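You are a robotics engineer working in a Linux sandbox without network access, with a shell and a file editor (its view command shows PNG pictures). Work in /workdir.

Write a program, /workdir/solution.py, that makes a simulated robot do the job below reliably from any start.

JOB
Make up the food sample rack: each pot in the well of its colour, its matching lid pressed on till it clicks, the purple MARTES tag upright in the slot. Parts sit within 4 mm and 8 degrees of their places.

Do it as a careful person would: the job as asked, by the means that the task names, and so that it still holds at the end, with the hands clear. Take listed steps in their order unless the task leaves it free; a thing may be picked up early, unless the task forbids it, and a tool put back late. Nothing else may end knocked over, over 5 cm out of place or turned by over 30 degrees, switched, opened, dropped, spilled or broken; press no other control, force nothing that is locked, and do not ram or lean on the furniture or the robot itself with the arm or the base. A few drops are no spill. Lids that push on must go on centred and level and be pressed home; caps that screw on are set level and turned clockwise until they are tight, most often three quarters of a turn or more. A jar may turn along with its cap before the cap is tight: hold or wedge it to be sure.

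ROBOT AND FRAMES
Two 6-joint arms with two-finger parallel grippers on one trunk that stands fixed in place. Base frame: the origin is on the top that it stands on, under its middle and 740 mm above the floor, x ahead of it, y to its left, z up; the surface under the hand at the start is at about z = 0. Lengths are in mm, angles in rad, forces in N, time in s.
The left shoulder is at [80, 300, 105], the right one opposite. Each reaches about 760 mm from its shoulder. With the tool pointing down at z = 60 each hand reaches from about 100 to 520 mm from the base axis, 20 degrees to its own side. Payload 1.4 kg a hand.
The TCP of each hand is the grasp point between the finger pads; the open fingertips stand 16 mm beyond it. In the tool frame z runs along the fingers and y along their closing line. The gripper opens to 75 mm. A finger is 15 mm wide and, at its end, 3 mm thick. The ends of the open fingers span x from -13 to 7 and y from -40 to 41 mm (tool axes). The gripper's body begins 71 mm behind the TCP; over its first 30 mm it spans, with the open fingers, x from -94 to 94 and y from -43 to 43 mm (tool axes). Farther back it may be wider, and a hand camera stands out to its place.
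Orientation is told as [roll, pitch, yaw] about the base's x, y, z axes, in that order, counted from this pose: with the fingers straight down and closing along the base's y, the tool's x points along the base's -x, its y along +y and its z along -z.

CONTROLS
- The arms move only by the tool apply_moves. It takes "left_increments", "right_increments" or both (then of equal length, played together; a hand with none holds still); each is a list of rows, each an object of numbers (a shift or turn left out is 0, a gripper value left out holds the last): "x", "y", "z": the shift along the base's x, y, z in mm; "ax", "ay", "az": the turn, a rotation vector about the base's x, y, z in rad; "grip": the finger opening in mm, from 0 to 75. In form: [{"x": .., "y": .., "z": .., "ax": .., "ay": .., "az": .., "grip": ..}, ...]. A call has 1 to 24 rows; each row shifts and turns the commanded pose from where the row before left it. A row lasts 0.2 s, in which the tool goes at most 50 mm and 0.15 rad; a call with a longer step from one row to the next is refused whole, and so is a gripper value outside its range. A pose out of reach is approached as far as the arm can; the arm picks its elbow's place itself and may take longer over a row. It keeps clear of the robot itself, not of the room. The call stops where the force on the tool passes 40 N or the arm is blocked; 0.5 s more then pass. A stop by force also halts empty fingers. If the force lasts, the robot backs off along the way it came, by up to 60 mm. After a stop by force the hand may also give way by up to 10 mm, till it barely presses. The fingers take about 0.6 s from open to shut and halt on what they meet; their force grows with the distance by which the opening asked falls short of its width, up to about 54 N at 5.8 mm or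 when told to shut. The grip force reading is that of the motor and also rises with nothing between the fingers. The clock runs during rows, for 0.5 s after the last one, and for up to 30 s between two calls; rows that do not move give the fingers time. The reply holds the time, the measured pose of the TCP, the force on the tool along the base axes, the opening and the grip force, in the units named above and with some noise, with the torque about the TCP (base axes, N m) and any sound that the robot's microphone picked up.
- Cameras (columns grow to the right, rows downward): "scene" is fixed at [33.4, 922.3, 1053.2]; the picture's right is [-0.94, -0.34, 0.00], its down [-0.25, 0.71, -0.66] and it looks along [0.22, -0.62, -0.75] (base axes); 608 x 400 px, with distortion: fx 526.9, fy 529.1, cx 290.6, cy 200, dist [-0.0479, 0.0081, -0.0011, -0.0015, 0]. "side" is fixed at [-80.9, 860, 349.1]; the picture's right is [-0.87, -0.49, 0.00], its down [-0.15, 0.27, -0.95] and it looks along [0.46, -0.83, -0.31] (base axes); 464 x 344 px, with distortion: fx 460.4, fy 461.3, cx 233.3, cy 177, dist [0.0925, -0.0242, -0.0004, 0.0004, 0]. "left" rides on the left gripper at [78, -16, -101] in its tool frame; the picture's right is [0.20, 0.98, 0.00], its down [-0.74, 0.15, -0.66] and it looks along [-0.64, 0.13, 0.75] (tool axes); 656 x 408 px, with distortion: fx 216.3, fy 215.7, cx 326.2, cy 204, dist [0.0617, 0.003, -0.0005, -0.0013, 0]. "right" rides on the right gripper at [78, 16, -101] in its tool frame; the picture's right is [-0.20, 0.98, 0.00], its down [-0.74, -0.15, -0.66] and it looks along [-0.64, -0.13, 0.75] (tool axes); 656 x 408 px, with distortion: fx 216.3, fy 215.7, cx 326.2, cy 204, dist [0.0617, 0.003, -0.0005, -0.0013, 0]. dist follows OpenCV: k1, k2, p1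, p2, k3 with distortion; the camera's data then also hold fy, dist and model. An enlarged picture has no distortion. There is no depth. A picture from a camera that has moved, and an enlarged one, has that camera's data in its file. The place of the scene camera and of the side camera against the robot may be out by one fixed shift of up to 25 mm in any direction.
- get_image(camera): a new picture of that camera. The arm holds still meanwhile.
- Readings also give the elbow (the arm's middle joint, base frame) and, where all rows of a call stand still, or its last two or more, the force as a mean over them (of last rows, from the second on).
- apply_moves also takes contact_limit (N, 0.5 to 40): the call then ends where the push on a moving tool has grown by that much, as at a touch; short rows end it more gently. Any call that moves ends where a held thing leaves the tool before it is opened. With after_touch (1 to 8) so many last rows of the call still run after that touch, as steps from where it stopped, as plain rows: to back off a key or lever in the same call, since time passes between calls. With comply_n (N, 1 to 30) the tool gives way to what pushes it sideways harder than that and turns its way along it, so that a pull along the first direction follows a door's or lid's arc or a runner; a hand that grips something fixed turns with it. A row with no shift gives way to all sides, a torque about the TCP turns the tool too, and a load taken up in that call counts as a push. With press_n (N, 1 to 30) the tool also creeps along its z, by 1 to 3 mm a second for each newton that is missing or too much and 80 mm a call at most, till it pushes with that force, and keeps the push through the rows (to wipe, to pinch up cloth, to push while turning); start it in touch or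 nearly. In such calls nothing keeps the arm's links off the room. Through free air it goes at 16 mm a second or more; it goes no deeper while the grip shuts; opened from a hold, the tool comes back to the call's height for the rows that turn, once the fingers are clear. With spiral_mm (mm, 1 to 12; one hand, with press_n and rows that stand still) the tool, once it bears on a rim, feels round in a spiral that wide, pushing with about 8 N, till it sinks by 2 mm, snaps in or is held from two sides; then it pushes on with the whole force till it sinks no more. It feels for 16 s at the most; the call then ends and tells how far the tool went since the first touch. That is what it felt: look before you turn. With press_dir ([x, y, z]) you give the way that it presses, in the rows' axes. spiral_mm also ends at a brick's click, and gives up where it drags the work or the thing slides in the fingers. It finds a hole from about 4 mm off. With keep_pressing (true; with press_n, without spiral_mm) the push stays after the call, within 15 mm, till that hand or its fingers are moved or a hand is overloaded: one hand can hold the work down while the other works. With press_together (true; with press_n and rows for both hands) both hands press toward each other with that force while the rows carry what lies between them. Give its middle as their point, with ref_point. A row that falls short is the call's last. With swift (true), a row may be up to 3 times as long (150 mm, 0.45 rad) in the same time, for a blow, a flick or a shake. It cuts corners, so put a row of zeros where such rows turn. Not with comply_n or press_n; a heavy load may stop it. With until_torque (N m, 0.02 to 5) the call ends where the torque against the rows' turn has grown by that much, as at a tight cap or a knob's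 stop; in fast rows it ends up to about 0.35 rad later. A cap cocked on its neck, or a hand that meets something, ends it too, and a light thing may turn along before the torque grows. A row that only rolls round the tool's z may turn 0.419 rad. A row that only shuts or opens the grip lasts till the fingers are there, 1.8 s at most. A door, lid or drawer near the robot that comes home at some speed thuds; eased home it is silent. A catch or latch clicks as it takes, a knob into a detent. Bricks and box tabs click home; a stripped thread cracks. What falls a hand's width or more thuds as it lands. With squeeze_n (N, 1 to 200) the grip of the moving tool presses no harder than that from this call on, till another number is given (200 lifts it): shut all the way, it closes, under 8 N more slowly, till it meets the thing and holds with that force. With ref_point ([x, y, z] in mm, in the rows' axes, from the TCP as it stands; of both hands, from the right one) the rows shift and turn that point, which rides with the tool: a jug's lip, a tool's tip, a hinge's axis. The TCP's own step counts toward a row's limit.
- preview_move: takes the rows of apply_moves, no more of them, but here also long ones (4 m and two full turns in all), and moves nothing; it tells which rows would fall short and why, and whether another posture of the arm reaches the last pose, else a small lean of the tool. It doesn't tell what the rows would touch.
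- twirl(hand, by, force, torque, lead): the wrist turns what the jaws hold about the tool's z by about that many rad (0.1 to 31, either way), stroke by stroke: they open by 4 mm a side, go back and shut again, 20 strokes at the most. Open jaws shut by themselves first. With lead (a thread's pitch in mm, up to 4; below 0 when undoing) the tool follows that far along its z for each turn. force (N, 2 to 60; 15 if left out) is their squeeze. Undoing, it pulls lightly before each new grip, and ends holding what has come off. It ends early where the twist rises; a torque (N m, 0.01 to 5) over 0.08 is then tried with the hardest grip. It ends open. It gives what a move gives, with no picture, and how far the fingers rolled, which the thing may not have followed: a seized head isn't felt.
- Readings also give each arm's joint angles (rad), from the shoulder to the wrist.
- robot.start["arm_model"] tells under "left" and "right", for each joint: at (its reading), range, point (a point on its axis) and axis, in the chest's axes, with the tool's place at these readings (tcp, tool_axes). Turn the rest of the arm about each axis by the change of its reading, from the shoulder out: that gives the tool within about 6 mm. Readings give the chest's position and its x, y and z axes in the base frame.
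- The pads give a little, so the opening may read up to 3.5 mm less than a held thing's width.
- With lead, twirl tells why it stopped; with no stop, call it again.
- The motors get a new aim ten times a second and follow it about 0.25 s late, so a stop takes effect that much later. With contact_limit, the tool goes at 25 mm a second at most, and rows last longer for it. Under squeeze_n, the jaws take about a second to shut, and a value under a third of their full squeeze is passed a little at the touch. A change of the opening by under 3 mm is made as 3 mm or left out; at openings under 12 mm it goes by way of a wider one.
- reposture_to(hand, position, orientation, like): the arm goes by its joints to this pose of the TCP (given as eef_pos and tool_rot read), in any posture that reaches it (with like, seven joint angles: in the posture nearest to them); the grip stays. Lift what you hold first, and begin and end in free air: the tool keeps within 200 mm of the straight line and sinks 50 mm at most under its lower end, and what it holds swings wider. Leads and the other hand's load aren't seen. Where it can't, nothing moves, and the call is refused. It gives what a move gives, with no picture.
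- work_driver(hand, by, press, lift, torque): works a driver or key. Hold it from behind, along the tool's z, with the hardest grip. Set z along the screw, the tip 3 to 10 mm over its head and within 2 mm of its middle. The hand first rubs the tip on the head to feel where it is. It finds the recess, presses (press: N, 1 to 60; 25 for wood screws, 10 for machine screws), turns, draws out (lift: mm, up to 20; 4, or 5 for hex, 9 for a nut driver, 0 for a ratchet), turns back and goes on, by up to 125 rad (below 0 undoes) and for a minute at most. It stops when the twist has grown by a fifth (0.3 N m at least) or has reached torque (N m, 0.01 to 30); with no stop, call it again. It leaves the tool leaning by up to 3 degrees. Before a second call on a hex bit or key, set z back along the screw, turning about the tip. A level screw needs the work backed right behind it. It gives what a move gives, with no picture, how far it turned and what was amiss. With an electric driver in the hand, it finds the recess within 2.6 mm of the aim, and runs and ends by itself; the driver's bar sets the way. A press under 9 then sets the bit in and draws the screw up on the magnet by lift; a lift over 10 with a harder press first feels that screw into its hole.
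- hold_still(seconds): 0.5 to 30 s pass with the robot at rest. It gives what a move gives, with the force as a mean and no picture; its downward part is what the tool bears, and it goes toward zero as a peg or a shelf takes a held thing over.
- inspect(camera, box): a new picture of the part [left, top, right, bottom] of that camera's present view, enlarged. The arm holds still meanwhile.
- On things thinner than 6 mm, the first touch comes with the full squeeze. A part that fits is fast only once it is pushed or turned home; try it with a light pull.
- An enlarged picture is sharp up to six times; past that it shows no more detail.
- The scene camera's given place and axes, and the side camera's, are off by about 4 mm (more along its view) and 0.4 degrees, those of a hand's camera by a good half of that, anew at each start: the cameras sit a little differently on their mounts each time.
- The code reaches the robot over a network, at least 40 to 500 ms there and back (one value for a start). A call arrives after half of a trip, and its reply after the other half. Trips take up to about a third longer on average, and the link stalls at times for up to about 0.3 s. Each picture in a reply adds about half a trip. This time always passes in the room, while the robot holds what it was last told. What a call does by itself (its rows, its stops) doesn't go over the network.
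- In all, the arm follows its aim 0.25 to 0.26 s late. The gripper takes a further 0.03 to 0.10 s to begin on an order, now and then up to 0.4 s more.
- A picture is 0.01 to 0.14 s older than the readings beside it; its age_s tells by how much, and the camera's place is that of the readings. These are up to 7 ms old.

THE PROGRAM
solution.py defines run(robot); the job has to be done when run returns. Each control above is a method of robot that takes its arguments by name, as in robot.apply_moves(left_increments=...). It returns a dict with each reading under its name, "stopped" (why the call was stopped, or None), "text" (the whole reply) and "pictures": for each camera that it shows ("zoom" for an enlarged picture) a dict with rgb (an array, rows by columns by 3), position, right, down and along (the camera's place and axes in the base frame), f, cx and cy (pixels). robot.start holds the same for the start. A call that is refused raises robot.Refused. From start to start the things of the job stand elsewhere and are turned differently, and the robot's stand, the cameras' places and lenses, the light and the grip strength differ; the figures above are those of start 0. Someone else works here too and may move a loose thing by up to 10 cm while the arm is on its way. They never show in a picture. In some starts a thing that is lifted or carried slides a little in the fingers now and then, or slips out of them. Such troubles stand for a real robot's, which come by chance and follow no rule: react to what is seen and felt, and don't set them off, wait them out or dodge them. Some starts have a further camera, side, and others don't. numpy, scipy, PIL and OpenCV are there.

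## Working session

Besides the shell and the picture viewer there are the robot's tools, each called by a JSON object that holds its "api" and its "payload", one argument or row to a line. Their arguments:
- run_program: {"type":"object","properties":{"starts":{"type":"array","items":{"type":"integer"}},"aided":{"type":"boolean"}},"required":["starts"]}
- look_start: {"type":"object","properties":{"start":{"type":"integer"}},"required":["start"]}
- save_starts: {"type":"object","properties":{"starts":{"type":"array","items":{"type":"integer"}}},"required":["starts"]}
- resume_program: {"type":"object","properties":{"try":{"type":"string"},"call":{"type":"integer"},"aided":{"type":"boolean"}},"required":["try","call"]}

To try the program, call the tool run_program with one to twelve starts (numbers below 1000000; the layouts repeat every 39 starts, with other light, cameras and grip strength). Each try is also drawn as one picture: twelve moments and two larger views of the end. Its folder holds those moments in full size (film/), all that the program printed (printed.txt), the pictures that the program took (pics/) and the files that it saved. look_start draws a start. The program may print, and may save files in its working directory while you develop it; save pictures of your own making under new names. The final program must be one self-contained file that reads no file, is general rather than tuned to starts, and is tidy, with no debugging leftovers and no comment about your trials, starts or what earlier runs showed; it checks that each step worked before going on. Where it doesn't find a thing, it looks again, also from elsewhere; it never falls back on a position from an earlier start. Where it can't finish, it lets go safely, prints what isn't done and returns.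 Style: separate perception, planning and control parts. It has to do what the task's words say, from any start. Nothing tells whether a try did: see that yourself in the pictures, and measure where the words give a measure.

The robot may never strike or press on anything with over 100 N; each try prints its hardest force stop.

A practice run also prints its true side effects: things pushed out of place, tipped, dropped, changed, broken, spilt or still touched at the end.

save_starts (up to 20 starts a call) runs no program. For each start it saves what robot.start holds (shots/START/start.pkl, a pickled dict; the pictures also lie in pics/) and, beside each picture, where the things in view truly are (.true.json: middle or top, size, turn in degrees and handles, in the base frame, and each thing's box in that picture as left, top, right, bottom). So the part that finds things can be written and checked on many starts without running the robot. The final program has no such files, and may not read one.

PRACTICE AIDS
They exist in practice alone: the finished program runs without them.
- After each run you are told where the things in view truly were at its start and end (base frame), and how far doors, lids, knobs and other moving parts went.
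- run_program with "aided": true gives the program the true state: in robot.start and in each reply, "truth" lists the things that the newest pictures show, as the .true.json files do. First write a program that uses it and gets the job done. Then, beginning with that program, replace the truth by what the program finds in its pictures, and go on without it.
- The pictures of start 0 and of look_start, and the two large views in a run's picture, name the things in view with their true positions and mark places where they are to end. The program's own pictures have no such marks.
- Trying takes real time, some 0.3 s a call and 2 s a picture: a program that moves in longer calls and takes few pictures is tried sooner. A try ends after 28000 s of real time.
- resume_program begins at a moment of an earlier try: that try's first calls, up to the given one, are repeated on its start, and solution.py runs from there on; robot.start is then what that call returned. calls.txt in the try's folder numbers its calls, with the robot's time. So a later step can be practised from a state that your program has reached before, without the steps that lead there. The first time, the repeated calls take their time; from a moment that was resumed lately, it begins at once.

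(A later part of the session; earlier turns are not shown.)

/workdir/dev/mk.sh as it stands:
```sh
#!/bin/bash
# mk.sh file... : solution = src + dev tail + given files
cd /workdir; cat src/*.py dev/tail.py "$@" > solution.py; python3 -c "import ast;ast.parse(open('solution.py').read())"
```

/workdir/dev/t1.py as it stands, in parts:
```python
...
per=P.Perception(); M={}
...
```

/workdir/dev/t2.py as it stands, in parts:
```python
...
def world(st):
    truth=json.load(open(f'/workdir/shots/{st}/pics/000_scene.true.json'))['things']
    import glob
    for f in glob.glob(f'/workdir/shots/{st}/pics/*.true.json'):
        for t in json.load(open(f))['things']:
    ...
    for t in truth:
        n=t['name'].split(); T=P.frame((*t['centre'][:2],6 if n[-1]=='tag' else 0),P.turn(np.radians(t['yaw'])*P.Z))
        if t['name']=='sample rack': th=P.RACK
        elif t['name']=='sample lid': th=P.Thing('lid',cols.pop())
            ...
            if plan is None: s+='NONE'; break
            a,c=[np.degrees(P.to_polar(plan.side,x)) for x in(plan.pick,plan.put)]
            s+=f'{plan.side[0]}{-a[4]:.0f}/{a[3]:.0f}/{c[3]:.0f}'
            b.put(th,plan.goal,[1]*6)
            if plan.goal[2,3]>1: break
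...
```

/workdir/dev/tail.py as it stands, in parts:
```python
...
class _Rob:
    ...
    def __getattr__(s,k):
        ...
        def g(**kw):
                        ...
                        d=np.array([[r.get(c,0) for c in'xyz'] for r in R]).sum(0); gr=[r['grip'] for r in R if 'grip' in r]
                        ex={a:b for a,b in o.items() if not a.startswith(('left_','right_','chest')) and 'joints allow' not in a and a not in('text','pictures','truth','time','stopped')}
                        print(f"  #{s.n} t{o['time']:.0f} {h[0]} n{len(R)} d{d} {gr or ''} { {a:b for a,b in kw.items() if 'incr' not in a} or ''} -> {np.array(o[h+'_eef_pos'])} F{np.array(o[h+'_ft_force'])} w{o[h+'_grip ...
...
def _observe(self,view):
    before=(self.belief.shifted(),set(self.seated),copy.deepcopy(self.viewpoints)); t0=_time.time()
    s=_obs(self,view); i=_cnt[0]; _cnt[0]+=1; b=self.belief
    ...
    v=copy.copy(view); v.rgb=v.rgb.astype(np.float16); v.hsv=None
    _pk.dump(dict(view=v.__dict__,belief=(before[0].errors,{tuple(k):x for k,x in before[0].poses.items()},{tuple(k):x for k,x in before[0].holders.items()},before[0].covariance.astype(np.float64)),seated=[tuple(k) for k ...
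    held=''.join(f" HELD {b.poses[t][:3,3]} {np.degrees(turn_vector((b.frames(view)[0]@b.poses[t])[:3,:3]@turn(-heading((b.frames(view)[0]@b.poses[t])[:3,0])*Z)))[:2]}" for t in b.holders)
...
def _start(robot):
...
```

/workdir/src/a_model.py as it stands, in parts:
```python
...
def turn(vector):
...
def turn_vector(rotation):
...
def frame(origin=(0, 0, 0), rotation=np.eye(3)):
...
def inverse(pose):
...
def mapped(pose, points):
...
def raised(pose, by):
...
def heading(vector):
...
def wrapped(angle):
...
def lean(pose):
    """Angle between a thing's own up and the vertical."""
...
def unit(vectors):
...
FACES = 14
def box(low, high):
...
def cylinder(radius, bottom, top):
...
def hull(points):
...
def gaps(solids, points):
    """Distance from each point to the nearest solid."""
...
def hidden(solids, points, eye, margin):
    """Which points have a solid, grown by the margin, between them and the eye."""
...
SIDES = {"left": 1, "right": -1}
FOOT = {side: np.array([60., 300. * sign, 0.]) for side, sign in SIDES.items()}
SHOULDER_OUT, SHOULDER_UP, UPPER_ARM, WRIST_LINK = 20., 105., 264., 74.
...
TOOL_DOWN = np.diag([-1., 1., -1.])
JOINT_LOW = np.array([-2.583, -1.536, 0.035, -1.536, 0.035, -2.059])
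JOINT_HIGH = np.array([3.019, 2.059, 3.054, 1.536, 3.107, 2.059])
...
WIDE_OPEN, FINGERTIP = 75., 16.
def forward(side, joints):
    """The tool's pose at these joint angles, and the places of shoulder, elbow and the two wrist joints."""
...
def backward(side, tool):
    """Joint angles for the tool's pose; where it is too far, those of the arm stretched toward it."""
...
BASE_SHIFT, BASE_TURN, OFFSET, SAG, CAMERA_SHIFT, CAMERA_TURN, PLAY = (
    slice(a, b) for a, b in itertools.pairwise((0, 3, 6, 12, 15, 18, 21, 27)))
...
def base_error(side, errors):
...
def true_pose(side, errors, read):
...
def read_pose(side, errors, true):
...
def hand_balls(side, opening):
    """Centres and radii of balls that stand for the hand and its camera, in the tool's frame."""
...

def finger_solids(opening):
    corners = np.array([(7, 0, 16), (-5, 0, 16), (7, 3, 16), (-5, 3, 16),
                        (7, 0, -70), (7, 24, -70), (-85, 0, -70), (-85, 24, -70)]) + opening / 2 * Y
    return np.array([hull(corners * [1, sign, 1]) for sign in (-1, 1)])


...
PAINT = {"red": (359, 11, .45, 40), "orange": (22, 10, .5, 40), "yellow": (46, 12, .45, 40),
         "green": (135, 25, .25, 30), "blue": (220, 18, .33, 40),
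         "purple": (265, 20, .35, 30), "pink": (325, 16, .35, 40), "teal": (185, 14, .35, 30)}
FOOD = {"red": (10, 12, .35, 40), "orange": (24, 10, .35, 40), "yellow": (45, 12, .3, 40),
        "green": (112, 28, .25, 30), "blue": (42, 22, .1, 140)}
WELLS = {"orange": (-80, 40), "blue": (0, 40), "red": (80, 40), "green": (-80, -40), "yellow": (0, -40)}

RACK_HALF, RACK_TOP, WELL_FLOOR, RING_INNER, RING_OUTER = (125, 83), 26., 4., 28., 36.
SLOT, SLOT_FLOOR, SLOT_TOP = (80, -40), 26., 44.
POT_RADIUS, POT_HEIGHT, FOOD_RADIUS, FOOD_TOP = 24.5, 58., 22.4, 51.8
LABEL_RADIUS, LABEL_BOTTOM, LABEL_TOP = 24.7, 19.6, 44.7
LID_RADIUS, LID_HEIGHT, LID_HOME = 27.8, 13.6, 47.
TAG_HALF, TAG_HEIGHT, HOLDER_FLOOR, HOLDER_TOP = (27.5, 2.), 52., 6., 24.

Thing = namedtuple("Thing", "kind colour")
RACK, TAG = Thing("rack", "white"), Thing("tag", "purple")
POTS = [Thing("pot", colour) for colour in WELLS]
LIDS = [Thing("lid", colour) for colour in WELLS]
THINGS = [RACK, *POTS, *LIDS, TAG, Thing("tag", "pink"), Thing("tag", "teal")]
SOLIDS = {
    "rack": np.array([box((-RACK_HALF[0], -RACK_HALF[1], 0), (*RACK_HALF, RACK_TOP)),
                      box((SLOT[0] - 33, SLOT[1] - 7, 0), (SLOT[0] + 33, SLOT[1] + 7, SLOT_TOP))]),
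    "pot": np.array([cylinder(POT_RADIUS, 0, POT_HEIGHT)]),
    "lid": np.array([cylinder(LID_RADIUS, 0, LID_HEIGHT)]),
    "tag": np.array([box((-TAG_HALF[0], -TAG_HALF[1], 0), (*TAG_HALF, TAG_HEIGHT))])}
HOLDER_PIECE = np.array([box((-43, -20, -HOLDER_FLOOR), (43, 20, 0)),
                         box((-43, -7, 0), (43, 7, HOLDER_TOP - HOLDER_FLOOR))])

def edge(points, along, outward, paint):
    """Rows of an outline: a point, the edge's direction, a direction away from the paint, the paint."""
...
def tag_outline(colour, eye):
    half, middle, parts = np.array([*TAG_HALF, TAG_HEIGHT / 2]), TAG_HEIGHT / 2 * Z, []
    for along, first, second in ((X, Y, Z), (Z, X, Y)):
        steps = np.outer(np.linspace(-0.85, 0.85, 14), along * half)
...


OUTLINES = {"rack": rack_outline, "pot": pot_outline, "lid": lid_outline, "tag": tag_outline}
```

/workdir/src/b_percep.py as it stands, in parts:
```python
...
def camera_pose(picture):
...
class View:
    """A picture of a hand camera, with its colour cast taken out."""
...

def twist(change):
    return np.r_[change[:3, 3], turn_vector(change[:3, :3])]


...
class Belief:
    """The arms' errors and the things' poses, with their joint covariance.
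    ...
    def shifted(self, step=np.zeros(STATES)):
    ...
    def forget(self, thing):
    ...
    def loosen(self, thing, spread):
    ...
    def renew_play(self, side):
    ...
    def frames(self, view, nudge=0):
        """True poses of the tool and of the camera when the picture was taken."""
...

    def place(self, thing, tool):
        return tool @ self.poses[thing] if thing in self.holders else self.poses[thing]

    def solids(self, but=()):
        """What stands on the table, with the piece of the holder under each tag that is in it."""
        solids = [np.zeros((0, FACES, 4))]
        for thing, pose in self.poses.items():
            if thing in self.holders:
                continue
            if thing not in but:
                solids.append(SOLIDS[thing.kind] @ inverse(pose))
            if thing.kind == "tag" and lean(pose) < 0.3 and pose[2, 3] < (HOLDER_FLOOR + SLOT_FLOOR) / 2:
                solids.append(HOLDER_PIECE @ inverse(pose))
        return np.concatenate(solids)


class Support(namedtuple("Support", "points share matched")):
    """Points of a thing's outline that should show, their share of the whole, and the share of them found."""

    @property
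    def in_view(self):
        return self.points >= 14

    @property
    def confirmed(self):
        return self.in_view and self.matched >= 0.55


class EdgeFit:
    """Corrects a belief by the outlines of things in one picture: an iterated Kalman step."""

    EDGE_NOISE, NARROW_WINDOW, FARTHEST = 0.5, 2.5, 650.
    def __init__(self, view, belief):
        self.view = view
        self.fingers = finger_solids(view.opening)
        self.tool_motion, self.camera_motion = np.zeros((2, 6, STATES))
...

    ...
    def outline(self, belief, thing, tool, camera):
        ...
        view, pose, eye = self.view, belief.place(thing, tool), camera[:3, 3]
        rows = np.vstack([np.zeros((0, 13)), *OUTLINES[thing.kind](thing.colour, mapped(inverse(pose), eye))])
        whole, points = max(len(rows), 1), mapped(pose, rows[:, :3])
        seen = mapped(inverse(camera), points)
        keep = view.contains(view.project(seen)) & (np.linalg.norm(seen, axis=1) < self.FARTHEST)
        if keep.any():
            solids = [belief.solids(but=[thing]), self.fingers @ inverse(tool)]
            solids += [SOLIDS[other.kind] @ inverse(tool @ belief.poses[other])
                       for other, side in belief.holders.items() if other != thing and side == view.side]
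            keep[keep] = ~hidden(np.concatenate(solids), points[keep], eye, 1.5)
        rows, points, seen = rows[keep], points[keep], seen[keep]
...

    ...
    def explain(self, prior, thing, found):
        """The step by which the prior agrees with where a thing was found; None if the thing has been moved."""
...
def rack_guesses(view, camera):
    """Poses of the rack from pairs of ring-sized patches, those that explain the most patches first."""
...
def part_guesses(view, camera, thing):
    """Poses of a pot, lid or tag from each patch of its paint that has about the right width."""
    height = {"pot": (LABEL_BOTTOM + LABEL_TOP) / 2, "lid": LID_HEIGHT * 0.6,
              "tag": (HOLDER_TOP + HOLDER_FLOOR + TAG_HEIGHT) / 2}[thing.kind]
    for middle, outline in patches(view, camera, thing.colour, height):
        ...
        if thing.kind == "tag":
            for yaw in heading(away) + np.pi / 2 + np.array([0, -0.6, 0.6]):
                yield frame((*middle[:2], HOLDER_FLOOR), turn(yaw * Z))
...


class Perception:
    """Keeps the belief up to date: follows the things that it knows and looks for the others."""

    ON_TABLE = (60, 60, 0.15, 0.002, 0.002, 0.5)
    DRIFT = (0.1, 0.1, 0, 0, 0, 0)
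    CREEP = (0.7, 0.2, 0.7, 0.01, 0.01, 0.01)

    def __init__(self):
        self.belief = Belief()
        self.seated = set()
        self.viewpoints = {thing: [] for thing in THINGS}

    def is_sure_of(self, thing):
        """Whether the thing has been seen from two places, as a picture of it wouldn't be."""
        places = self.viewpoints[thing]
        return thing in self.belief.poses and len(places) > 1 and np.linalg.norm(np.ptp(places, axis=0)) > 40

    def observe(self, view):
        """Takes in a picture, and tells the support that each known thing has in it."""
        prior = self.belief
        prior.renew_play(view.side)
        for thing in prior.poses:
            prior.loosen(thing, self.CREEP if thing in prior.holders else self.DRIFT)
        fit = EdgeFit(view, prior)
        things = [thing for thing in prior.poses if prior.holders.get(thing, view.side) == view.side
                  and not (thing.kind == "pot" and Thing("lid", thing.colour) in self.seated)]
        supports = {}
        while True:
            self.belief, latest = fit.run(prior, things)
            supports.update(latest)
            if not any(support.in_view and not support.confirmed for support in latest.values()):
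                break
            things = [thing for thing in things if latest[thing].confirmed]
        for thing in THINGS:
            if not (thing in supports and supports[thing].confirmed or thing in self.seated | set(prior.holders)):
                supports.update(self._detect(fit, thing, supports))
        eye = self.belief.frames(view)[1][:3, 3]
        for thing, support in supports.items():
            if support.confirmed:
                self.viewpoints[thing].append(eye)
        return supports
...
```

View /workdir/dev/m1.png

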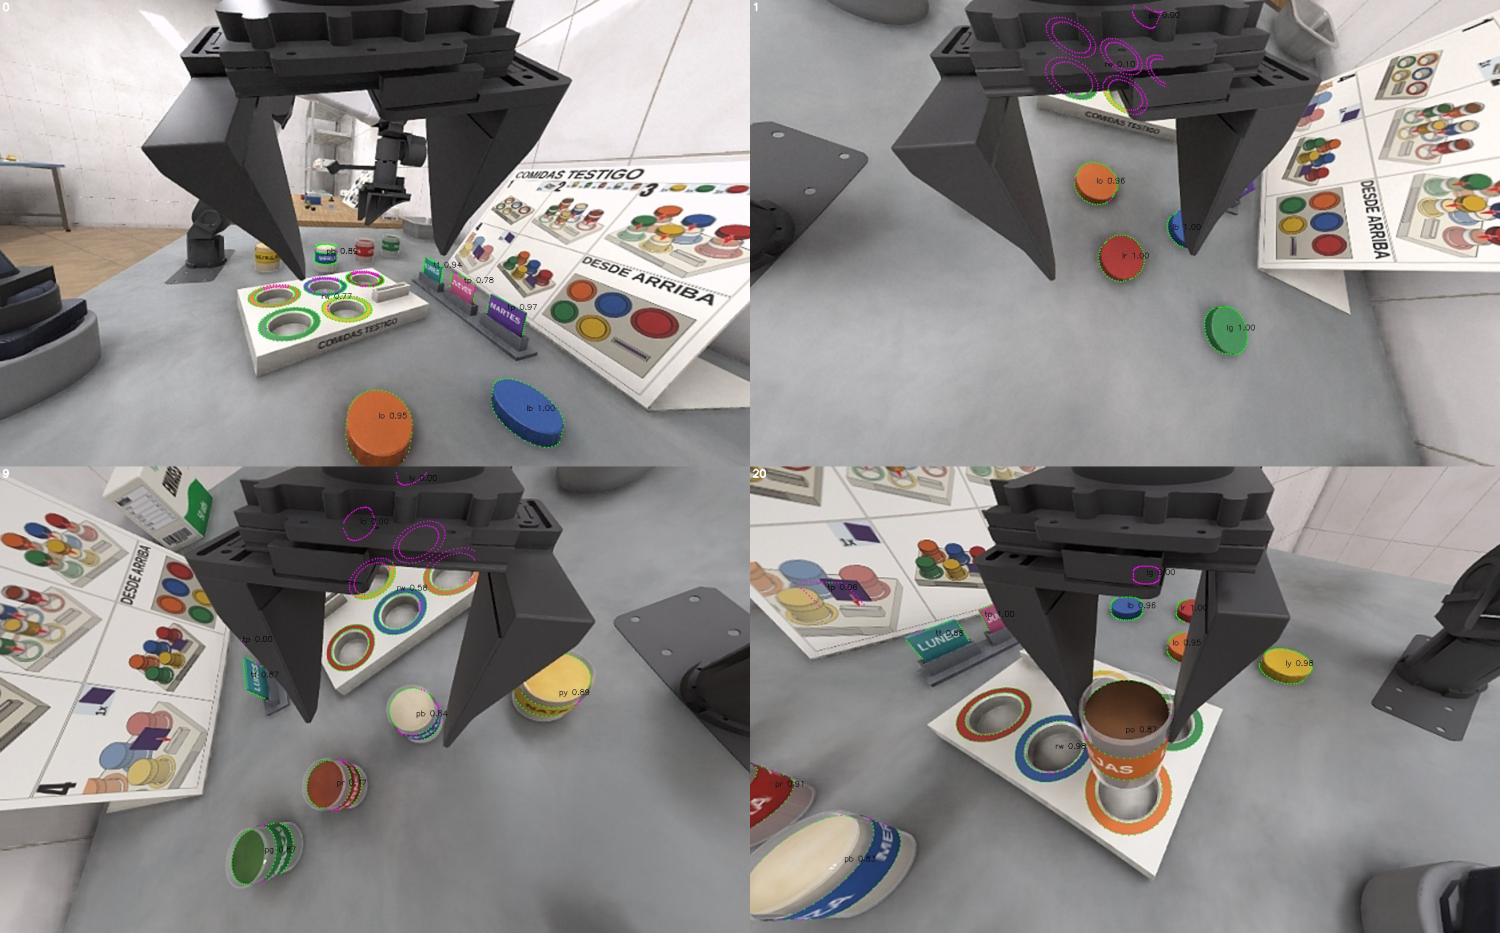

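```bash
cd /workdir; python3 - <<'E'
s=open('src/a_model.py').read()
def rep(a,b,cnt=1):
    global s
    assert a in s,a
    s=s.replace(a,b)
rep('''def finger_solids(opening):
    corners''','''def hand_solids(opening):
    """What the hand hides from its camera, in the tool's frame."""
    corners''')
rep("return np.array([hull(corners * [1, sign, 1]) for sign in (-1, 1)])","return np.array([hull(corners), hull(corners * [1, -1, 1]), box((-94, -66, -200), (10, 66, -62))])\n\n\n# The camera's pole and the arms' feet.\nFIXTURES = np.array([cylinder(58, 0, 70), cylinder(36, 0, 600),\n                     *(cylinder(42, 0, 140) @ frame(-foot) for foot in FOOT.values())])")
rep('"blue": (42, 22, .1, 140)','"blue": (42, 24, .08, 45)')
rep("(125, 83), 26., 4., 28., 36.","(125, 83), 26., 8., 28., 36.")
rep("TAG_HALF, TAG_HEIGHT, HOLDER_FLOOR, HOLDER_TOP = (27.5, 2.), 52., 6., 24.","TAG_HALF, TAG_HEIGHT = (2., 27.5), 52.\nHOLDER_FLOOR, SLOT_DEPTH, SLOT_MOUTH = 6., 18., 4.")
rep("SLOT, SLOT_FLOOR, SLOT_TOP = (80, -40), 26., 44.\n","")
rep('"yellow": (0, -40)}\n','"yellow": (0, -40)}\nSLOT = (80, -40)\n')
rep("box((SLOT[0] - 33, SLOT[1] - 7, 0), (SLOT[0] + 33, SLOT[1] + 7, SLOT_TOP))]","box((-33, -7, 0), (33, 7, SLOT_DEPTH)) @ inverse(frame((*SLOT, RACK_TOP)))]")
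rep('''np.array([box((-43, -20, -HOLDER_FLOOR), (43, 20, 0)),
                         box((-43, -7, 0), (43, 7, HOLDER_TOP - HOLDER_FLOOR))])''','''np.array([box((-20, -43, -HOLDER_FLOOR), (20, 43, 0)), box((-7, -33, 0), (7, 33, SLOT_DEPTH))])''')
rep("for along, first, second in ((X, Y, Z), (Z, X, Y)):","for along, first, second in ((Y, X, Z), (Z, X, Y)):")
rep('''OUTLINES = {''','''def slot_outline(colour, eye):
    """Where a standing tag goes out of sight in its slot."""
    mouth = np.outer(np.linspace(-0.85, 0.85, 14), TAG_HALF[1] * Y) + (np.sign(eye[0]) * SLOT_MOUTH, 0, SLOT_DEPTH)
    return [edge(mouth, Y, -Z, PAINT[colour])] if abs(eye[0]) > 0.6 * eye[2] else []


OUTLINES = {''')
open('src/a_model.py','w').write(s)

s=open('src/b_percep.py').read()
a=s.index("    def place(self, thing, tool):"); b=s.index("class Support(")
s=s[:a]+'''    def place(self, thing, tool):
        return tool @ self.poses[thing] if thing in self.holders else self.poses[thing]

    def is_on_rack(self, thing):
        if thing == RACK or thing in self.holders or RACK not in self.poses:
            return False
        return (np.abs((inverse(self.poses[RACK]) @ self.poses[thing])[:2, 3]) < RACK_HALF).all()

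    def is_slotted(self, thing):
        return thing.kind == "tag" and thing not in self.holders and lean(self.poses[thing]) < 0.3

    def solids(self, but=()):
        """What stands on the table, with the piece of the holder under each tag that is in it."""
        solids = [FIXTURES]
        for thing, pose in self.poses.items():
            if thing not in but and thing not in self.holders:
                solids.append(SOLIDS[thing.kind] @ inverse(pose))
            if self.is_slotted(thing) and not self.is_on_rack(thing):
                solids.append(HOLDER_PIECE @ inverse(pose))
        return np.concatenate(solids)


'''+s[b:]
rep('''        return self.in_view and self.matched >= 0.55
''','''        return self.in_view and self.matched >= 0.55

    @property
    def convincing(self):
        return self.points >= 24 and self.share > 0.4 and self.matched >= 0.7
''')
rep("self.fingers = finger_solids(view.opening)","self.hand = hand_solids(view.opening)")
rep("self.fingers @ inverse(tool)","self.hand @ inverse(tool)")
rep('''        rows = np.vstack([np.zeros((0, 13)), *OUTLINES[thing.kind](thing.colour, mapped(inverse(pose), eye))])
        whole, points = max(len(rows), 1), mapped(pose, rows[:, :3])
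        seen = mapped(inverse(camera), points)
''','''        shapes = [OUTLINES[thing.kind]] + [slot_outline] * bool(belief.is_slotted(thing))
        rows = np.vstack([np.zeros((0, 13))] + [part for shape in shapes
                                                for part in shape(thing.colour, mapped(inverse(pose), eye))])
        whole, points = max(len(rows), 1), mapped(pose, rows[:, :3])
        seen = mapped(inverse(camera), points)
''')
rep("keep[keep] = ~hidden(np.concatenate(solids), points[keep], eye, 1.5)","keep[keep] = ~hidden(np.concatenate(solids), (points + 4 * unit(eye - points))[keep], eye, 1.2)")
rep('''"tag": (HOLDER_TOP + HOLDER_FLOOR + TAG_HEIGHT) / 2}''','''"tag": HOLDER_FLOOR + (SLOT_DEPTH + TAG_HEIGHT) / 2}''')
rep("heading(away) + np.pi / 2 + np.array([0, -0.6, 0.6])","heading(away) + np.array([0, -0.6, 0.6])")
a=s.index("class Perception:")
s=s[:a]+'''class Perception:
    """Keeps the belief up to date: follows the things that it knows and looks for the others."""

    # Spreads of a thing's six states: when it is first found, from picture to picture, and when it has slid.
    ON_TABLE = (60, 60, 0.15, 0.002, 0.002, 0.5)
    DRIFT = (0.1, 0.1, 0, 0, 0, 0)
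    CREEP = (0.2, 0.05, 0.2, 0.001, 0.005, 0.001)
    SLID = (6, 2, 6, 0.05, 0.2, 0.05)
    ASKEW = (4, 4, 4, 0.15, 0.15, 0.1)
    PUSHED_AT_MOST = 130.

    def __init__(self):
        self.belief = Belief()
        self.viewpoints = {thing: [] for thing in THINGS}
        self.last_places = {}

    def is_sure_of(self, thing):
        """Whether the thing has been seen from two places, as a drawing of it wouldn't be."""
        places = self.viewpoints[thing]
        return thing in self.belief.poses and len(places) > 1 and np.linalg.norm(np.ptp(places, axis=0)) > 40

    def observe(self, view):
        """Takes in a picture, and tells the support that each known thing has in it."""
        prior = self.belief
        prior.renew_play(view.side)
        for thing in prior.poses:
            prior.loosen(thing, self.CREEP if thing in prior.holders else self.DRIFT)
        fit = EdgeFit(view, prior)
        things = [thing for thing in prior.poses if prior.holders.get(thing, view.side) == view.side]
        supports = dict.fromkeys(THINGS, Support(0, 0, 0))
        while True:
            self.belief, latest = fit.run(prior, things)
            supports.update(latest)
            if all(support.confirmed or not support.in_view for support in latest.values()):
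                break
            things = [thing for thing in things if latest[thing].confirmed]
        for thing in THINGS:
            held = thing in self.belief.holders
            if supports[thing].in_view and supports[thing].matched < 0.7 and (held or self.belief.is_on_rack(thing)):
                self._refit(fit, thing, supports, self.SLID if held else self.ASKEW)
            if not (held or supports[thing].confirmed):
                self._detect(fit, thing, supports)
        tool, camera = self.belief.frames(view)
        for thing in THINGS:
            if supports[thing].confirmed:
                self.viewpoints[thing].append(camera[:3, 3])
                self.last_places[thing] = self.belief.place(thing, tool)[:3, 3]
        return supports

    def _refit(self, fit, thing, supports, spread):
        trial = self.belief.shifted()
        trial.loosen(thing, spread)
        trial, support = fit.run(trial, [thing])
        if support[thing].convincing and support[thing].matched > supports[thing].matched + 0.15:
            self.belief, supports[thing] = trial, support[thing]

    def _best_guess(self, fit, thing, supports):
        camera = self.belief.frames(fit.view)[1]
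        guesses = rack_guesses(fit.view, camera) if thing == RACK else part_guesses(fit.view, camera, thing)
        taken = self.belief.solids(but=[other for other in THINGS if not supports[other].confirmed])
        best = None, Support(0, 0, 0)
        for guess in guesses:
            if thing.kind in ("pot", "lid") and gaps(taken, guess[None, :3, 3] + 5 * Z)[0] < 5:
                continue
            trial = self.belief.shifted()
            trial.put(thing, guess, self.ON_TABLE)
            trial, support = fit.run(trial, [thing])
            if support[thing].convincing and support[thing].matched > best[1].matched:
                best = trial, support[thing]
        return best

    def _detect(self, fit, thing, supports):
        found, support = self._best_guess(fit, thing, supports)
        if found is None:
            return
        step = fit.explain(self.belief, thing, found) if thing in self.belief.poses else None
        if step is not None:
            same, same_support = fit.run(self.belief, [thing], step)
            if same_support[thing].matched > support.matched - 0.1:
                self.belief, supports[thing] = same, same_support[thing]
                return
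        nearby = np.linalg.norm(found.poses[thing][:3, 3] - self.last_places.get(thing, np.inf)) < self.PUSHED_AT_MOST
        if self.is_sure_of(thing) and not (nearby and (supports[thing].in_view or support.matched > 0.85)):
            return
        if thing == RACK and RACK in self.belief.poses:
            moved = found.poses[RACK] @ inverse(self.belief.poses[RACK])
            for part in filter(self.belief.is_on_rack, self.belief.poses):
                found.put(part, moved @ found.poses[part], SET_DOWN)
        if not nearby:
            self.viewpoints[thing] = []
        self.belief, supports[thing] = found, support
'''
rep("            if supports[thing].in_view and supports[thing].matched < 0.7 and","            if supports[thing].in_view and supports[thing].matched < 0.7 and")
rep('''    # Spreads of a thing's six states: when it is first found, from picture to picture, and when it has slid.
    ON_TABLE = (60, 60, 0.15, 0.002, 0.002, 0.5)
    DRIFT = (0.1, 0.1, 0, 0, 0, 0)
    CREEP = (0.2, 0.05, 0.2, 0.001, 0.005, 0.001)
    SLID = (6, 2, 6, 0.05, 0.2, 0.05)
    ASKEW = (4, 4, 4, 0.15, 0.15, 0.1)
''','')
for k in('ON_TABLE','DRIFT','CREEP','SLID','ASKEW'): s=s.replace('self.'+k,k)
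rep('''def twist(change):''','''# Spreads of a thing's six states. A held thing's y is the fingers' closing line.
ON_TABLE = (60, 60, 0.15, 0.002, 0.002, 0.5)
SET_DOWN = (1, 1, 0.3, 0.008, 0.008, 0.02)
ASKEW = (4, 4, 4, 0.15, 0.15, 0.1)
DRIFT = (0.1, 0.1, 0, 0, 0, 0)
GRIPPED = (1, 0.4, 1, 0.01, 0.02, 0.01)
CREEP = (0.2, 0.05, 0.2, 0.001, 0.005, 0.001)
SLID = (6, 2, 6, 0.05, 0.2, 0.05)


def twist(change):''')
open('src/b_percep.py','w').write(s)
E
cat > src/c_plan.py <<'E'


# ======================================================================================================
# Planning
# ======================================================================================================

TILTS = np.radians([-8, 0, 8, 15, 22, 29, 36])
YAWS = np.radians(np.arange(-105, 106, 15))
WIDTH = {"pot": 2 * POT_RADIUS, "lid": 2 * LID_RADIUS, "tag": 2 * TAG_HALF[1]}
RELEASE_GAP = 12.
CARRY_HEIGHT = 82.
TRAVEL_HEIGHT = 116.
EASY_RADIUS = 320.

# Joint angles in degrees, the same for both arms. The lookouts cover the table, and differ enough
# to tell the arm's errors apart.
PARKING = (-60, -15, 105, 67, 90, 0)
LOOKOUTS = [(20, -25, 115, 65, 65, -60), (30, -20, 120, 65, 115, -85), (50, 15, 80, 75, 100, 60),
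            (45, -5, 105, 80, 65, 50), (5, 5, 90, 80, 115, 75), (-10, -5, 100, 70, 115, 90),
            (-40, -10, 90, 70, 60, 100), (-40, -25, 115, 70, 90, 35)]

# held: the part's pose in the tool's frame. start and end: its poses, with the yaws that suit the hand.
Plan = namedtuple("Plan", "side held start end")


def station(side, degrees):
    return forward(side, np.radians(degrees))[0]


def upright(origin, yaw):
    return frame(origin, turn(yaw * Z))


def hold(kind, tilt):
    """A part's pose in the frame of a tool that leans by tilt. A lid is taken with the tips just off the table."""
    pinch, height = {"pot": ((-2, 0, 5), 46), "tag": ((-2, 0, 5), 40),
                     "lid": ((-1, 0, 10), 3 + 6 * np.cos(tilt) + 8 * np.sin(abs(tilt)))}[kind]
    return frame(pinch) @ inverse(frame(height * Z, turn(-tilt * Y) @ TOOL_DOWN))


def turned_like(kind, pose, like):
    """The pose of a part, turned about its own axis as near to the yaw of like as its shape allows."""
    yaw = heading(like[:3, 0])
    if kind == "tag":
        yaw += wrapped(2 * (heading(pose[:3, 0]) - yaw)) / 2
    return upright(pose[:3, 3], yaw)


def to_polar(side, pose):
    """Azimuth, radius and height round the arm's foot; yaw against the azimuth, pitch and roll."""
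    offset = pose[:3, 3] - FOOT[side]
    angles = Rotation.from_matrix(turn(-heading(offset) * Z) @ pose[:3, :3] @ TOOL_DOWN).as_euler("ZYX")
    return np.r_[heading(offset), np.hypot(*offset[:2]), offset[2], angles]


def from_polar(side, polar):
    azimuth, radius, height, yaw, pitch, roll = polar
    return frame(FOOT[side] + turn(azimuth * Z) @ [radius, 0, height],
                 turn((azimuth + yaw) * Z) @ turn(pitch * Y) @ turn(roll * X) @ TOOL_DOWN)


def backdrop(point):
    """The unmapped room behind a far thing, where leaflets and boxes may stand."""
    plane = np.array([-1, 0, 0.45, max(point[0], 470) + 50]) / np.hypot(1, 0.45)
    return np.resize(plane, (1, FACES, 4))


def clearance(side, tool, opening, solids):
    balls = hand_balls(side, opening)
    points = mapped(tool, balls[:, :3])
    over_table = (points[:, 2] - balls[:, 3])[balls[:, 3] > 0]
    return min((gaps(solids, points) - balls[:, 3]).min(), over_table.min())


class Planner:
    def __init__(self, perception):
        self.perception = perception

    @property
    def belief(self):
        return self.perception.belief

    def goal(self, part):
        """Where a part belongs."""
        poses = self.belief.poses
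        if part.kind == "lid":
            return poses[Thing("pot", part.colour)] @ frame(LID_HOME * Z)
        if part.kind == "pot":
            return poses[RACK] @ frame((*WELLS[part.colour], WELL_FLOOR))
        return poses[RACK] @ upright((*SLOT, RACK_TOP), np.pi / 2)

    def is_home(self, part):
        needed = [part, RACK] + [Thing("pot", part.colour)] * (part.kind == "lid")
        if part in self.belief.holders or not all(thing in self.belief.poses for thing in needed):
            return False
        offset = inverse(self.goal(part)) @ self.belief.poses[part]
        return np.linalg.norm(offset[:3, 3]) < 3.5 and lean(offset) < 0.1

    def reaches(self, side, tool, margin=0.05):
        """Whether the arm takes up this true pose with a bent elbow and with the hand clear of the arm."""
        errors = self.belief.errors[side]
        joints = backward(side, inverse(base_error(side, errors)) @ tool) - errors[OFFSET]
        if min((joints - JOINT_LOW).min(), (JOINT_HIGH - joints).min()) < margin:
            return False
        tool, (shoulder, elbow, _, _) = forward(side, joints)
        if np.linalg.norm(tool[:2, 3] - FOOT[side][:2]) > 260:
            return True
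        balls = hand_balls(side, WIDE_OPEN)
        points = mapped(tool, balls[:, :3])
        for start, end, radius in ((FOOT[side], FOOT[side] + SHOULDER_UP * Z, 68), (shoulder, elbow, 48)):
            along = np.clip((points - start) @ (end - start) / ((end - start) @ (end - start)), 0, 1)
            if (np.linalg.norm(points - start - np.outer(along, end - start), axis=1) - balls[:, 3]).min() < radius:
                return False
        return True

    def within_reach(self, side, tool, farthest=100):
        """The pose, drawn toward a radius that suits the arm as far as it has to be; None if that doesn't help."""
        polar = to_polar(side, tool)
        for shift in np.sign(EASY_RADIUS - polar[1]) * np.arange(0, farthest, 4):
            tool = from_polar(side, polar + [0, shift, 0, 0, 0, 0])
            if self.reaches(side, tool, 0.03):
                return tool
        return None

    def near_to(self, side, tool):
        drawn = self.within_reach(side, tool)
        return tool if drawn is None else drawn

    def route(self, side, start, end, height, stride):
        """Poses that go up to the height, round the arm's foot, and down to the end."""
        corners = np.array([to_polar(side, pose) for pose in (start, start, end, end)])
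        corners[1:3, 2] = np.maximum(corners[1:3, 2], height)
        poses = []
        for a, b in itertools.pairwise(corners):
            change = b - a
            length = np.linalg.norm([change[0] * max(a[1], b[1]), *change[1:3]])
            swing = max(np.linalg.norm([change[0] + change[3], *change[4:]]), abs(change[3]))
            count = int(np.ceil(max(length, 300 * swing) / stride - 0.01))
            poses += [self.near_to(side, from_polar(side, a + change * (i + 1) / count)) for i in range(count)]
        return poses[:-1] + [end]

    def stances(self, side, part, pose, held, opening):
        """The ways to hold a part at this pose and to rise from there, as (cost, pose with its yaw), best first."""
        solids = np.concatenate([self.belief.solids(but=[part]), backdrop(pose[:3, 3])])
        azimuth, rise = heading(pose[:3, 3] - FOOT[side]), max(CARRY_HEIGHT - pose[2, 3], 30)
        yaws = wrapped(heading(pose[:3, 0]) + np.array([0, np.pi]) - azimuth) if part.kind == "tag" else YAWS
        found = []
        for yaw in yaws:
            stance = upright(pose[:3, 3], azimuth + yaw)
            tool = stance @ inverse(held)
            if not (self.reaches(side, tool) and self.reaches(side, raised(tool, 28), 0.03)):
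                continue
            above = self.within_reach(side, raised(tool, rise), 45)
            if above is None:
                continue
            gap = min(clearance(side, step, opening, solids) for step in (tool, raised(tool, 28), above))
            if gap > 2:
                drawn_in = np.linalg.norm(above[:2, 3] - tool[:2, 3])
                found.append((0.3 * yaw ** 2 + 0.012 * max(16 - gap, 0) ** 2 + 0.05 * drawn_in, stance))
        return sorted(found, key=lambda option: option[0])

    def endings(self, side, part, pose, held):
        return self.stances(side, part, pose, held, WIDTH[part.kind] + RELEASE_GAP)

    def moves(self, part, start, end):
        """Plans that take a part from one pose to another in one grip, best first."""
        options = []
        for side, tilt in itertools.product(SIDES, TILTS):
            held = hold(part.kind, tilt)
            starts = self.stances(side, part, start, held, WIDE_OPEN)[:3]
            ends = self.endings(side, part, end, held)[:2] if starts else []
            reach = max(np.linalg.norm(pose[:2, 3] - FOOT[side][:2]) for pose in (start, end))
            for (start_cost, first), (end_cost, last) in itertools.product(starts, ends):
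                cost = start_cost + end_cost + 3 * (tilt - 0.15) ** 2 + reach / 400
                options.append((cost, Plan(side, held, first, last)))
        return [plan for _, plan in sorted(options, key=lambda option: option[0])]

    def free_spots(self, part, near):
        """Clear places on the table, those that are roomy and close to all of the points first."""
        spots = np.array([(x, y, 0) for x in range(130, 451, 20) for y in range(-460, 461, 20)], float)
        room = gaps(self.belief.solids(but=[part]), spots + 5 * Z)
        way = np.max([np.linalg.norm(spots - point, axis=1) for point in near], 0)
        order = np.argsort(way - 3 * np.minimum(room, 80))
        return [frame(spot) for spot in spots[order][room[order] > 45][:12]]

    def plans(self, part):
        """Plans for a part: straight to its goal, else to a spot from which a new grip gets it there."""
        start, goal = self.belief.poses[part], self.goal(part)
        yield from self.moves(part, start, goal)[:10]
        if part.kind != "tag":
            for spot in self.free_spots(part, [start[:3, 3], *FOOT.values()]):
                if np.linalg.norm(spot[:3, 3] - start[:3, 3]) > 40 and self.moves(part, spot, goal):
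                    yield from self.moves(part, start, spot)[:3]

    def tour(self, part, plan):
        """The tool's poses all through a plan."""
        pick, put = (pose @ inverse(plan.held) for pose in (plan.start, plan.end))
        return [pick] + self.route(plan.side, pick, put, pick[2, 3] - plan.start[2, 3] + CARRY_HEIGHT, 60)

    def lookouts_for(self, point, mounts):
        """The lookouts of both arms, those that see the point best first."""
        def off_aim(option):
            camera = station(*option) @ mounts[option[0]]
            seen = mapped(inverse(camera), point)
            return np.linalg.norm(seen) / 400 + np.linalg.norm((unit(seen) - unit([0, -0.45, 1])) * [0.6, 2, 1])
        return sorted(itertools.product(SIDES, LOOKOUTS), key=off_aim)
E
sed -i 's/^JOINT_LOW = .*/JOINT_LOW = np.array([-2.583, -1.536, 0.45, -1.536, 0.035, -2.059])  # the elbow stays bent/' src/a_model.py
cat > src/d_control.py <<'E'


# ======================================================================================================
# Control
# ======================================================================================================

class Setback(Exception):
    """A step didn't work; the job looks at how things stand and goes on from there."""


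def name(thing):
    return f"the {thing.colour} {thing.kind}"


class Driver:
    """Turns read poses into rows for the robot, and keeps its latest readings."""

    MOST_ROWS, LONGEST_SHIFT, LONGEST_TURN = 24, 48., 0.145

    def __init__(self, robot):
        self.robot, self.reply, self.clicks = robot, robot.start, 0
        self.mounts = {side: inverse(self.pose(side)) @ camera_pose(robot.start["pictures"][side]) for side in SIDES}

    def pose(self, side):
        rotation = Rotation.from_euler("xyz", self.reply[f"{side}_tool_rot"]).as_matrix() @ TOOL_DOWN
        return frame(self.reply[f"{side}_eef_pos"], rotation)

    def opening(self, side):
        return self.reply[f"{side}_grip_width"]

    def push(self, side):
        """The force with which the tool bears down."""
        return self.reply[f"{side}_ft_force"][2]

    def view(self, side):
        return View(side, self.robot.get_image(camera=side)["pictures"][side], self.mounts[side], self.opening(side))

    @staticmethod
    def row(step):
        return dict(zip(("x", "y", "z", "ax", "ay", "az"), map(float, step)))

    def steps(self, side, poses):
        """From the tool's pose through the poses, each kept within the joints' ranges."""
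        poses = [forward(side, np.clip(backward(side, pose), JOINT_LOW, JOINT_HIGH - 0.02))[0] for pose in poses]
        return [np.r_[b[:3, 3] - a[:3, 3], turn_vector(b[:3, :3] @ a[:3, :3].T)]
                for a, b in itertools.pairwise([self.pose(side), *poses])]

    def send(self, side, rows, **options):
        for first in range(0, len(rows), self.MOST_ROWS):
            self.reply = self.robot.apply_moves(**{f"{side}_increments": rows[first:first + self.MOST_ROWS]}, **options)
            self.clicks += any(sound in str(self.reply.get("heard")) for sound in ("snap", "click"))
            if self.reply["stopped"]:
                raise Setback(self.reply["stopped"])

    def follow(self, side, poses, stride=LONGEST_SHIFT, **options):
        rows = []
        for step in self.steps(side, poses):
            count = int(max(np.linalg.norm(step[:3]) / stride, np.linalg.norm(step[3:]) / self.LONGEST_TURN)) + 1
            rows += [self.row(step / count)] * count
        self.send(side, rows + [{}], **options)

    def settle(self, side, pose, sideways, upward):
        """Makes up for what the soft joints fall short of a pose, down to these tolerances."""
        for _ in range(5):
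            step, = self.steps(side, [pose])
            if np.hypot(*step[:2]) < sideways and abs(step[2]) < upward and np.linalg.norm(step[3:]) < sideways / 40:
                return
            self.send(side, [self.row(0.8 * step / max(np.linalg.norm(step[:3]) / 10, np.linalg.norm(step[3:]) / 0.1, 1))])

    def lower(self, side, by, stride, **options):
        count = int(abs(by) / stride) + 1
        self.send(side, [{"z": -float(by) / count}] * count + [{}], **options)

    def grip(self, side, opening, **options):
        self.send(side, [{"grip": float(opening)}, {}], **options)

    def allows(self, side, poses):
        """Whether the robot finds that the arm can go through these poses."""
        picked = np.unique(np.linspace(0, len(poses) - 1, self.MOST_ROWS).round().astype(int))
        rows = [self.row(step) for step in self.steps(side, [poses[i] for i in picked])]
        return not self.robot.preview_move(**{f"{side}_increments": rows}).get(f"{side} hand would fall short")


class Hand:
    """The skills of one arm, in true poses."""

    SQUEEZE = {"pot": 30, "lid": 35, "tag": 25}
    GRIP_HEIGHT = {"pot": 46, "lid": 8, "tag": 40}
    DEPTH = {"pot": RACK_TOP - WELL_FLOOR, "lid": POT_HEIGHT - LID_HOME, "tag": SLOT_DEPTH}
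    HARDEST_PRESS = 35.

    def __init__(self, side, driver, perception, planner):
        self.side, self.driver, self.perception, self.planner = side, driver, perception, planner
        self.parked = False

    @property
    def belief(self):
        return self.perception.belief

    @property
    def pose(self):
        return true_pose(self.side, self.belief.errors[self.side], self.driver.pose(self.side))

    def read(self, pose):
        return read_pose(self.side, self.belief.errors[self.side], pose)

    def look(self):
        return self.perception.observe(self.driver.view(self.side))

    def travel(self, end, height=TRAVEL_HEIGHT, stride=42.):
        self.parked = False
        route = self.planner.route(self.side, self.pose, end, height, stride)
        self.driver.follow(self.side, [self.read(pose) for pose in route])

    def go(self, pose, stride=20., tolerances=None):
        """A straight move, made up to the tolerances if there are any."""
        read = self.read(pose)
        self.driver.follow(self.side, [read], stride)
        if tolerances:
            self.driver.settle(self.side, read, *tolerances)

    def rise(self, by):
        self.go(self.planner.near_to(self.side, raised(self.pose, by)))

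    def park(self):
        if not self.parked:
            self.travel(station(self.side, PARKING))
            self.parked = True

    def may_do(self, part, plan):
        tour = self.planner.tour(part, plan)
        way = self.planner.route(self.side, self.pose, tour[0], TRAVEL_HEIGHT, 60)
        return self.driver.allows(self.side, [self.read(pose) for pose in way + tour])

    def holds(self, part):
        return abs(self.driver.opening(self.side) + 1 - WIDTH[part.kind]) < 4

    def sight(self, part, plan):
        """Looks at the part, and gives the tool's pose on it if it's still where the plan has it."""
        if not self.look()[part].confirmed:
            self.belief.forget(part)
            raise Setback(f"{name(part)} isn't where it was")
        pose = turned_like(part.kind, self.belief.poses[part], plan.start)
        if np.linalg.norm(pose[:3, 3] - plan.start[:3, 3]) > 8 or pose[:3, 0] @ plan.start[:3, 0] < 0.98:
            raise Setback(f"{name(part)} has been moved")
        return pose @ inverse(plan.held)

    def pick(self, part, plan):
        tool = plan.start @ inverse(plan.held)
        self.travel(self.planner.near_to(self.side, raised(tool, TRAVEL_HEIGHT - tool[2, 3])))
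        self.go(raised(self.sight(part, plan), 28), tolerances=(1.5, 4))
        self.go(self.sight(part, plan), 10, (1, 1.5))
        self.look()
        pose = turned_like(part.kind, self.belief.poses[part], plan.start)
        self.driver.grip(self.side, 0, squeeze_n=self.SQUEEZE[part.kind])
        if not self.holds(part):
            raise Setback(f"the fingers missed {name(part)}")
        held = inverse(self.pose) @ pose
        held[1, 3] -= mapped(held, self.GRIP_HEIGHT[part.kind] * Z)[1]
        self.belief.put(part, held, GRIPPED, self.side)
        self.look()

    def carry(self, part, end):
        held = self.belief.poses[part]
        above = raised(end, max(CARRY_HEIGHT - end[2, 3], 30)) @ inverse(held)
        height = self.pose[2, 3] + CARRY_HEIGHT - (self.pose @ held)[2, 3]
        self.travel(self.planner.near_to(self.side, above), height, 28.)

    def over(self, part, end, height):
        """The tool's pose that holds the part this high over its end, as the two are now believed to be."""
        if end[2, 3] > 1:
            end = turned_like(part.kind, self.planner.goal(part), end)
        return raised(end, height) @ inverse(self.belief.poses[part])

    def align(self, part, end, height):
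        for _ in range(4):
            self.go(self.over(part, end, height), tolerances=(0.6, 2.5))
            self.look()
            if np.linalg.norm(self.over(part, end, height)[:2, 3] - self.pose[:2, 3]) < 0.8:
                return

    def lower_into(self, part, end):
        """Lowers the part from over its end till it rests; tells how high over its end it has come to rest."""
        height = lambda: self.pose[2, 3] - self.over(part, end, 0)[2, 3]
        self.driver.lower(self.side, height() + 3, 4)
        for _ in range(2):
            if height() < 1.5 or self.driver.push(self.side) > 8:
                break
            self.driver.lower(self.side, 4, 4)
        return height()

    def put(self, part, end):
        self.look()
        for _ in range(3):
            self.align(part, end, self.DEPTH[part.kind] + 5 if end[2, 3] > 1 else 8)
            height = self.lower_into(part, end)
            if height < 3.5:
                break
        else:
            raise Setback(f"{name(part)} doesn't go in")
        pose = self.pose @ self.belief.poses[part]
        rest = upright((*pose[:2, 3], (self.over(part, end, 0) @ self.belief.poses[part])[2, 3]), heading(pose[:3, 0]))
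        self.driver.lower(self.side, -2, 4)
        self.driver.grip(self.side, WIDTH[part.kind] + RELEASE_GAP)
        self.belief.put(part, rest, SET_DOWN)
        self.rise(34)

    def press(self, lid):
        """Presses on the lid's middle with the shut fingertips, ever harder till it clicks; tells whether it did."""
        self.driver.grip(self.side, 0, squeeze_n=10)
        tool = self.pose
        on_lid = lambda: frame(mapped(self.belief.poses[lid], LID_HEIGHT * Z), tool[:3, :3]) @ frame((-3, 0, -FINGERTIP))
        self.go(raised(on_lid(), 8), tolerances=(1.5, 4))
        clicks, depth = self.driver.clicks, 0
        while self.driver.clicks == clicks and self.driver.push(self.side) < self.HARDEST_PRESS and depth < 120:
            self.driver.lower(self.side, 6, 5)
            depth += 6
        self.driver.lower(self.side, -depth - 15, 15)
        self.driver.grip(self.side, WIDE_OPEN)
        return self.driver.clicks > clicks
E
cat > dev/exp1.py <<'E'

def run(robot):
    robot=_start(robot)
    d=Driver(robot); per=Perception(); pl=Planner(per); H={s:Hand(s,d,per,pl) for s in SIDES}
    for s in('right','left'):
        for lo in LOOKOUTS:
            H[s].travel(station(s,lo)); H[s].look()
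        H[s].park()
    print('missing',[t for t in THINGS if not per.is_sure_of(t)])
    for th in [*POTS,*LIDS,TAG]:
      for k in range(3):
       try:
        print('=====',th)
        for plan in pl.plans(th):
            h=H[plan.side]
            for o in H.values():
                if o is not h: o.park()
            if h.may_do(th,plan): break
        h.pick(th,plan); h.carry(th,plan.end); h.put(th,plan.end); h.look()
        f=lambda:print('rel goal',(inverse(pl.goal(th))@per.belief.poses[th])[:3,3],np.degrees(lean(per.belief.poses[th])))
        f()
        if th.kind=='lid' and pl.is_home(th): print('PRESS',h.press(th)); h.look(); f()
        d.grip(h.side,75)
        if pl.is_home(th): break
       except Setback as e:
        print('SETBACK',e); d.reply=robot.hold_still(seconds=1); h.look(); print(d.reply['text'][:300])
        if th in per.belief.holders: per.belief.forget(th)
        d.grip(h.side,75); h.rise(50); h.look()
        for o in pl.lookouts_for(per.last_places[th],d.mounts)[:4]:
            if th in per.belief.poses: break
            H['left' if o[0]=='right' else 'right'].park(); H[o[0]].travel(station(*o)); H[o[0]].look()
        if th not in per.belief.poses: break
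E
python3 - <<'E'
s=open('/workdir/dev/tail.py').read()
s=s.replace("before=(self.belief.shifted(),set(self.seated),copy.deepcopy(self.viewpoints))","before=(self.belief.shifted(),)").replace(",seated=[tuple(k) for k in before[1]]","")
s=s.replace("and 'joints allow' not in a","and 'joints allow' not in a and not a.startswith('stop')")
open('/workdir/dev/tail.py','w').write(s)
s=open('/workdir/dev/t2.py').read()
s=s.replace("P.turn(np.radians(t['yaw'])*P.Z))","P.turn(np.radians(t['yaw']+90*(n[-1]=='tag'))*P.Z))").replace("for x in(plan.pick,plan.put)]","for x in(plan.start@P.inverse(plan.held),plan.end@P.inverse(plan.held))]").replace("plan.goal","plan.end")
open('/workdir/dev/t2.py','w').write(s)
E
dev/mk.sh dev/exp1.py; python3 dev/t1.py 006_start21 'list(range(0,72,8))' | cut -c1-170; python3 dev/t2.py '[13,33,7,9]'
```

```text
0 l 0.36s rwh:96 pbl:87 pye:92 lor:97 lbl:100 lgr:100 lye:95 tpu:91 tte:100 | [ 0.1 -0.   0. ] [2.5 2.5 2.4]
8 l 0.14s rwh:99 pbl:77 pre:92 pye:86 lor:97 lbl:79 lgr:100 lye:85 tpu:94 tte:81 | [ 0.1 -0.4 -2.3] [2.4 2.4 1.9]
16 l 0.17s rwh:100 pbl:85 lor:98 lbl:100 lre:100 lgr:96 lye:96 tpu:94 tpi:100 tte:97 | [ 1.7  0.  -2.5] [1.8 2.  1.7]
24 l 0.16s pre:86 pye:96 | [ 1.3  1.2 -2.9] [1.4 1.1 1.6]
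32 l 0.15s pbl:84 pre:77 pye:91 tpi:98 tte:81 | [ 0.6  1.2 -2.5] [1.3 1.1 1.5]
40 r 0.37s rwh:92 pbl:85 pre:15! pgr:78 pye:26! lye:98 tpu:100 tpi:98 | [ 0.3 -0.6 -0. ] [2.4 2.5 2.4]
48 r 0.14s rwh:100 por:82 pbl:80 pre:78 pgr:75 pye:92 lye:100 tpu:96 tpi:100 tte:68 | [ 0.3 -0.7  0.5] [2.3 2.4 2.3]
56 r 0.16s rwh:99 lor:98 tpu:91 | [-0.3 -1.1 -0.9] [1.7 2.4 1.5]
64 r 0.18s lor:96 lre:100 | [-2.1 -1.1 -1. ] [1.5 1.7 1.5]
pot blue [ 2.5 -0.3 -0.3]; pot yellow [ 3.8  0.  -0.1]; lid orange [-0.1 -1.6 -1.1]; lid blue [-1.4 -2.3 -1.3]; lid green [-2.   0.4 -0.6]; lid yellow [ 1.2 -0.6 -0.6]; t
13 2s l22/-0/0 l-0/46/-0 l8/-0/0 l-0/46/0 l22/-0/0 r8/-0/0 l8/0/0 r22/0/0 r8/0/0 r8/0/-0 r22/-27/39
33 2s l22/0/0 l36/0/-0 r8/0/15 l15/-0/0 l15/0/15 r8/-0/0 r8/0/0 r8/0/15 r-0/-45/15 r8/0/-15 r15/-10/12
7 2s l22/0/-0 l15/-0/-0 l8/-0/-0 l29/0/0 l15/-0/15 r8/0/-0 r8/0/0 r8/0/-0 r-0/-45/-0 r8/0/0 r22/-21/-4
9 2s l22/-0/0 l15/-0/-0 l22/0/0 l8/31/-0 l15/-0/-0 r8/-0/0 r-0/-45/0 r8/-0/-0 r15/-0/15 r15/0/-0 r15/-34/-62
```

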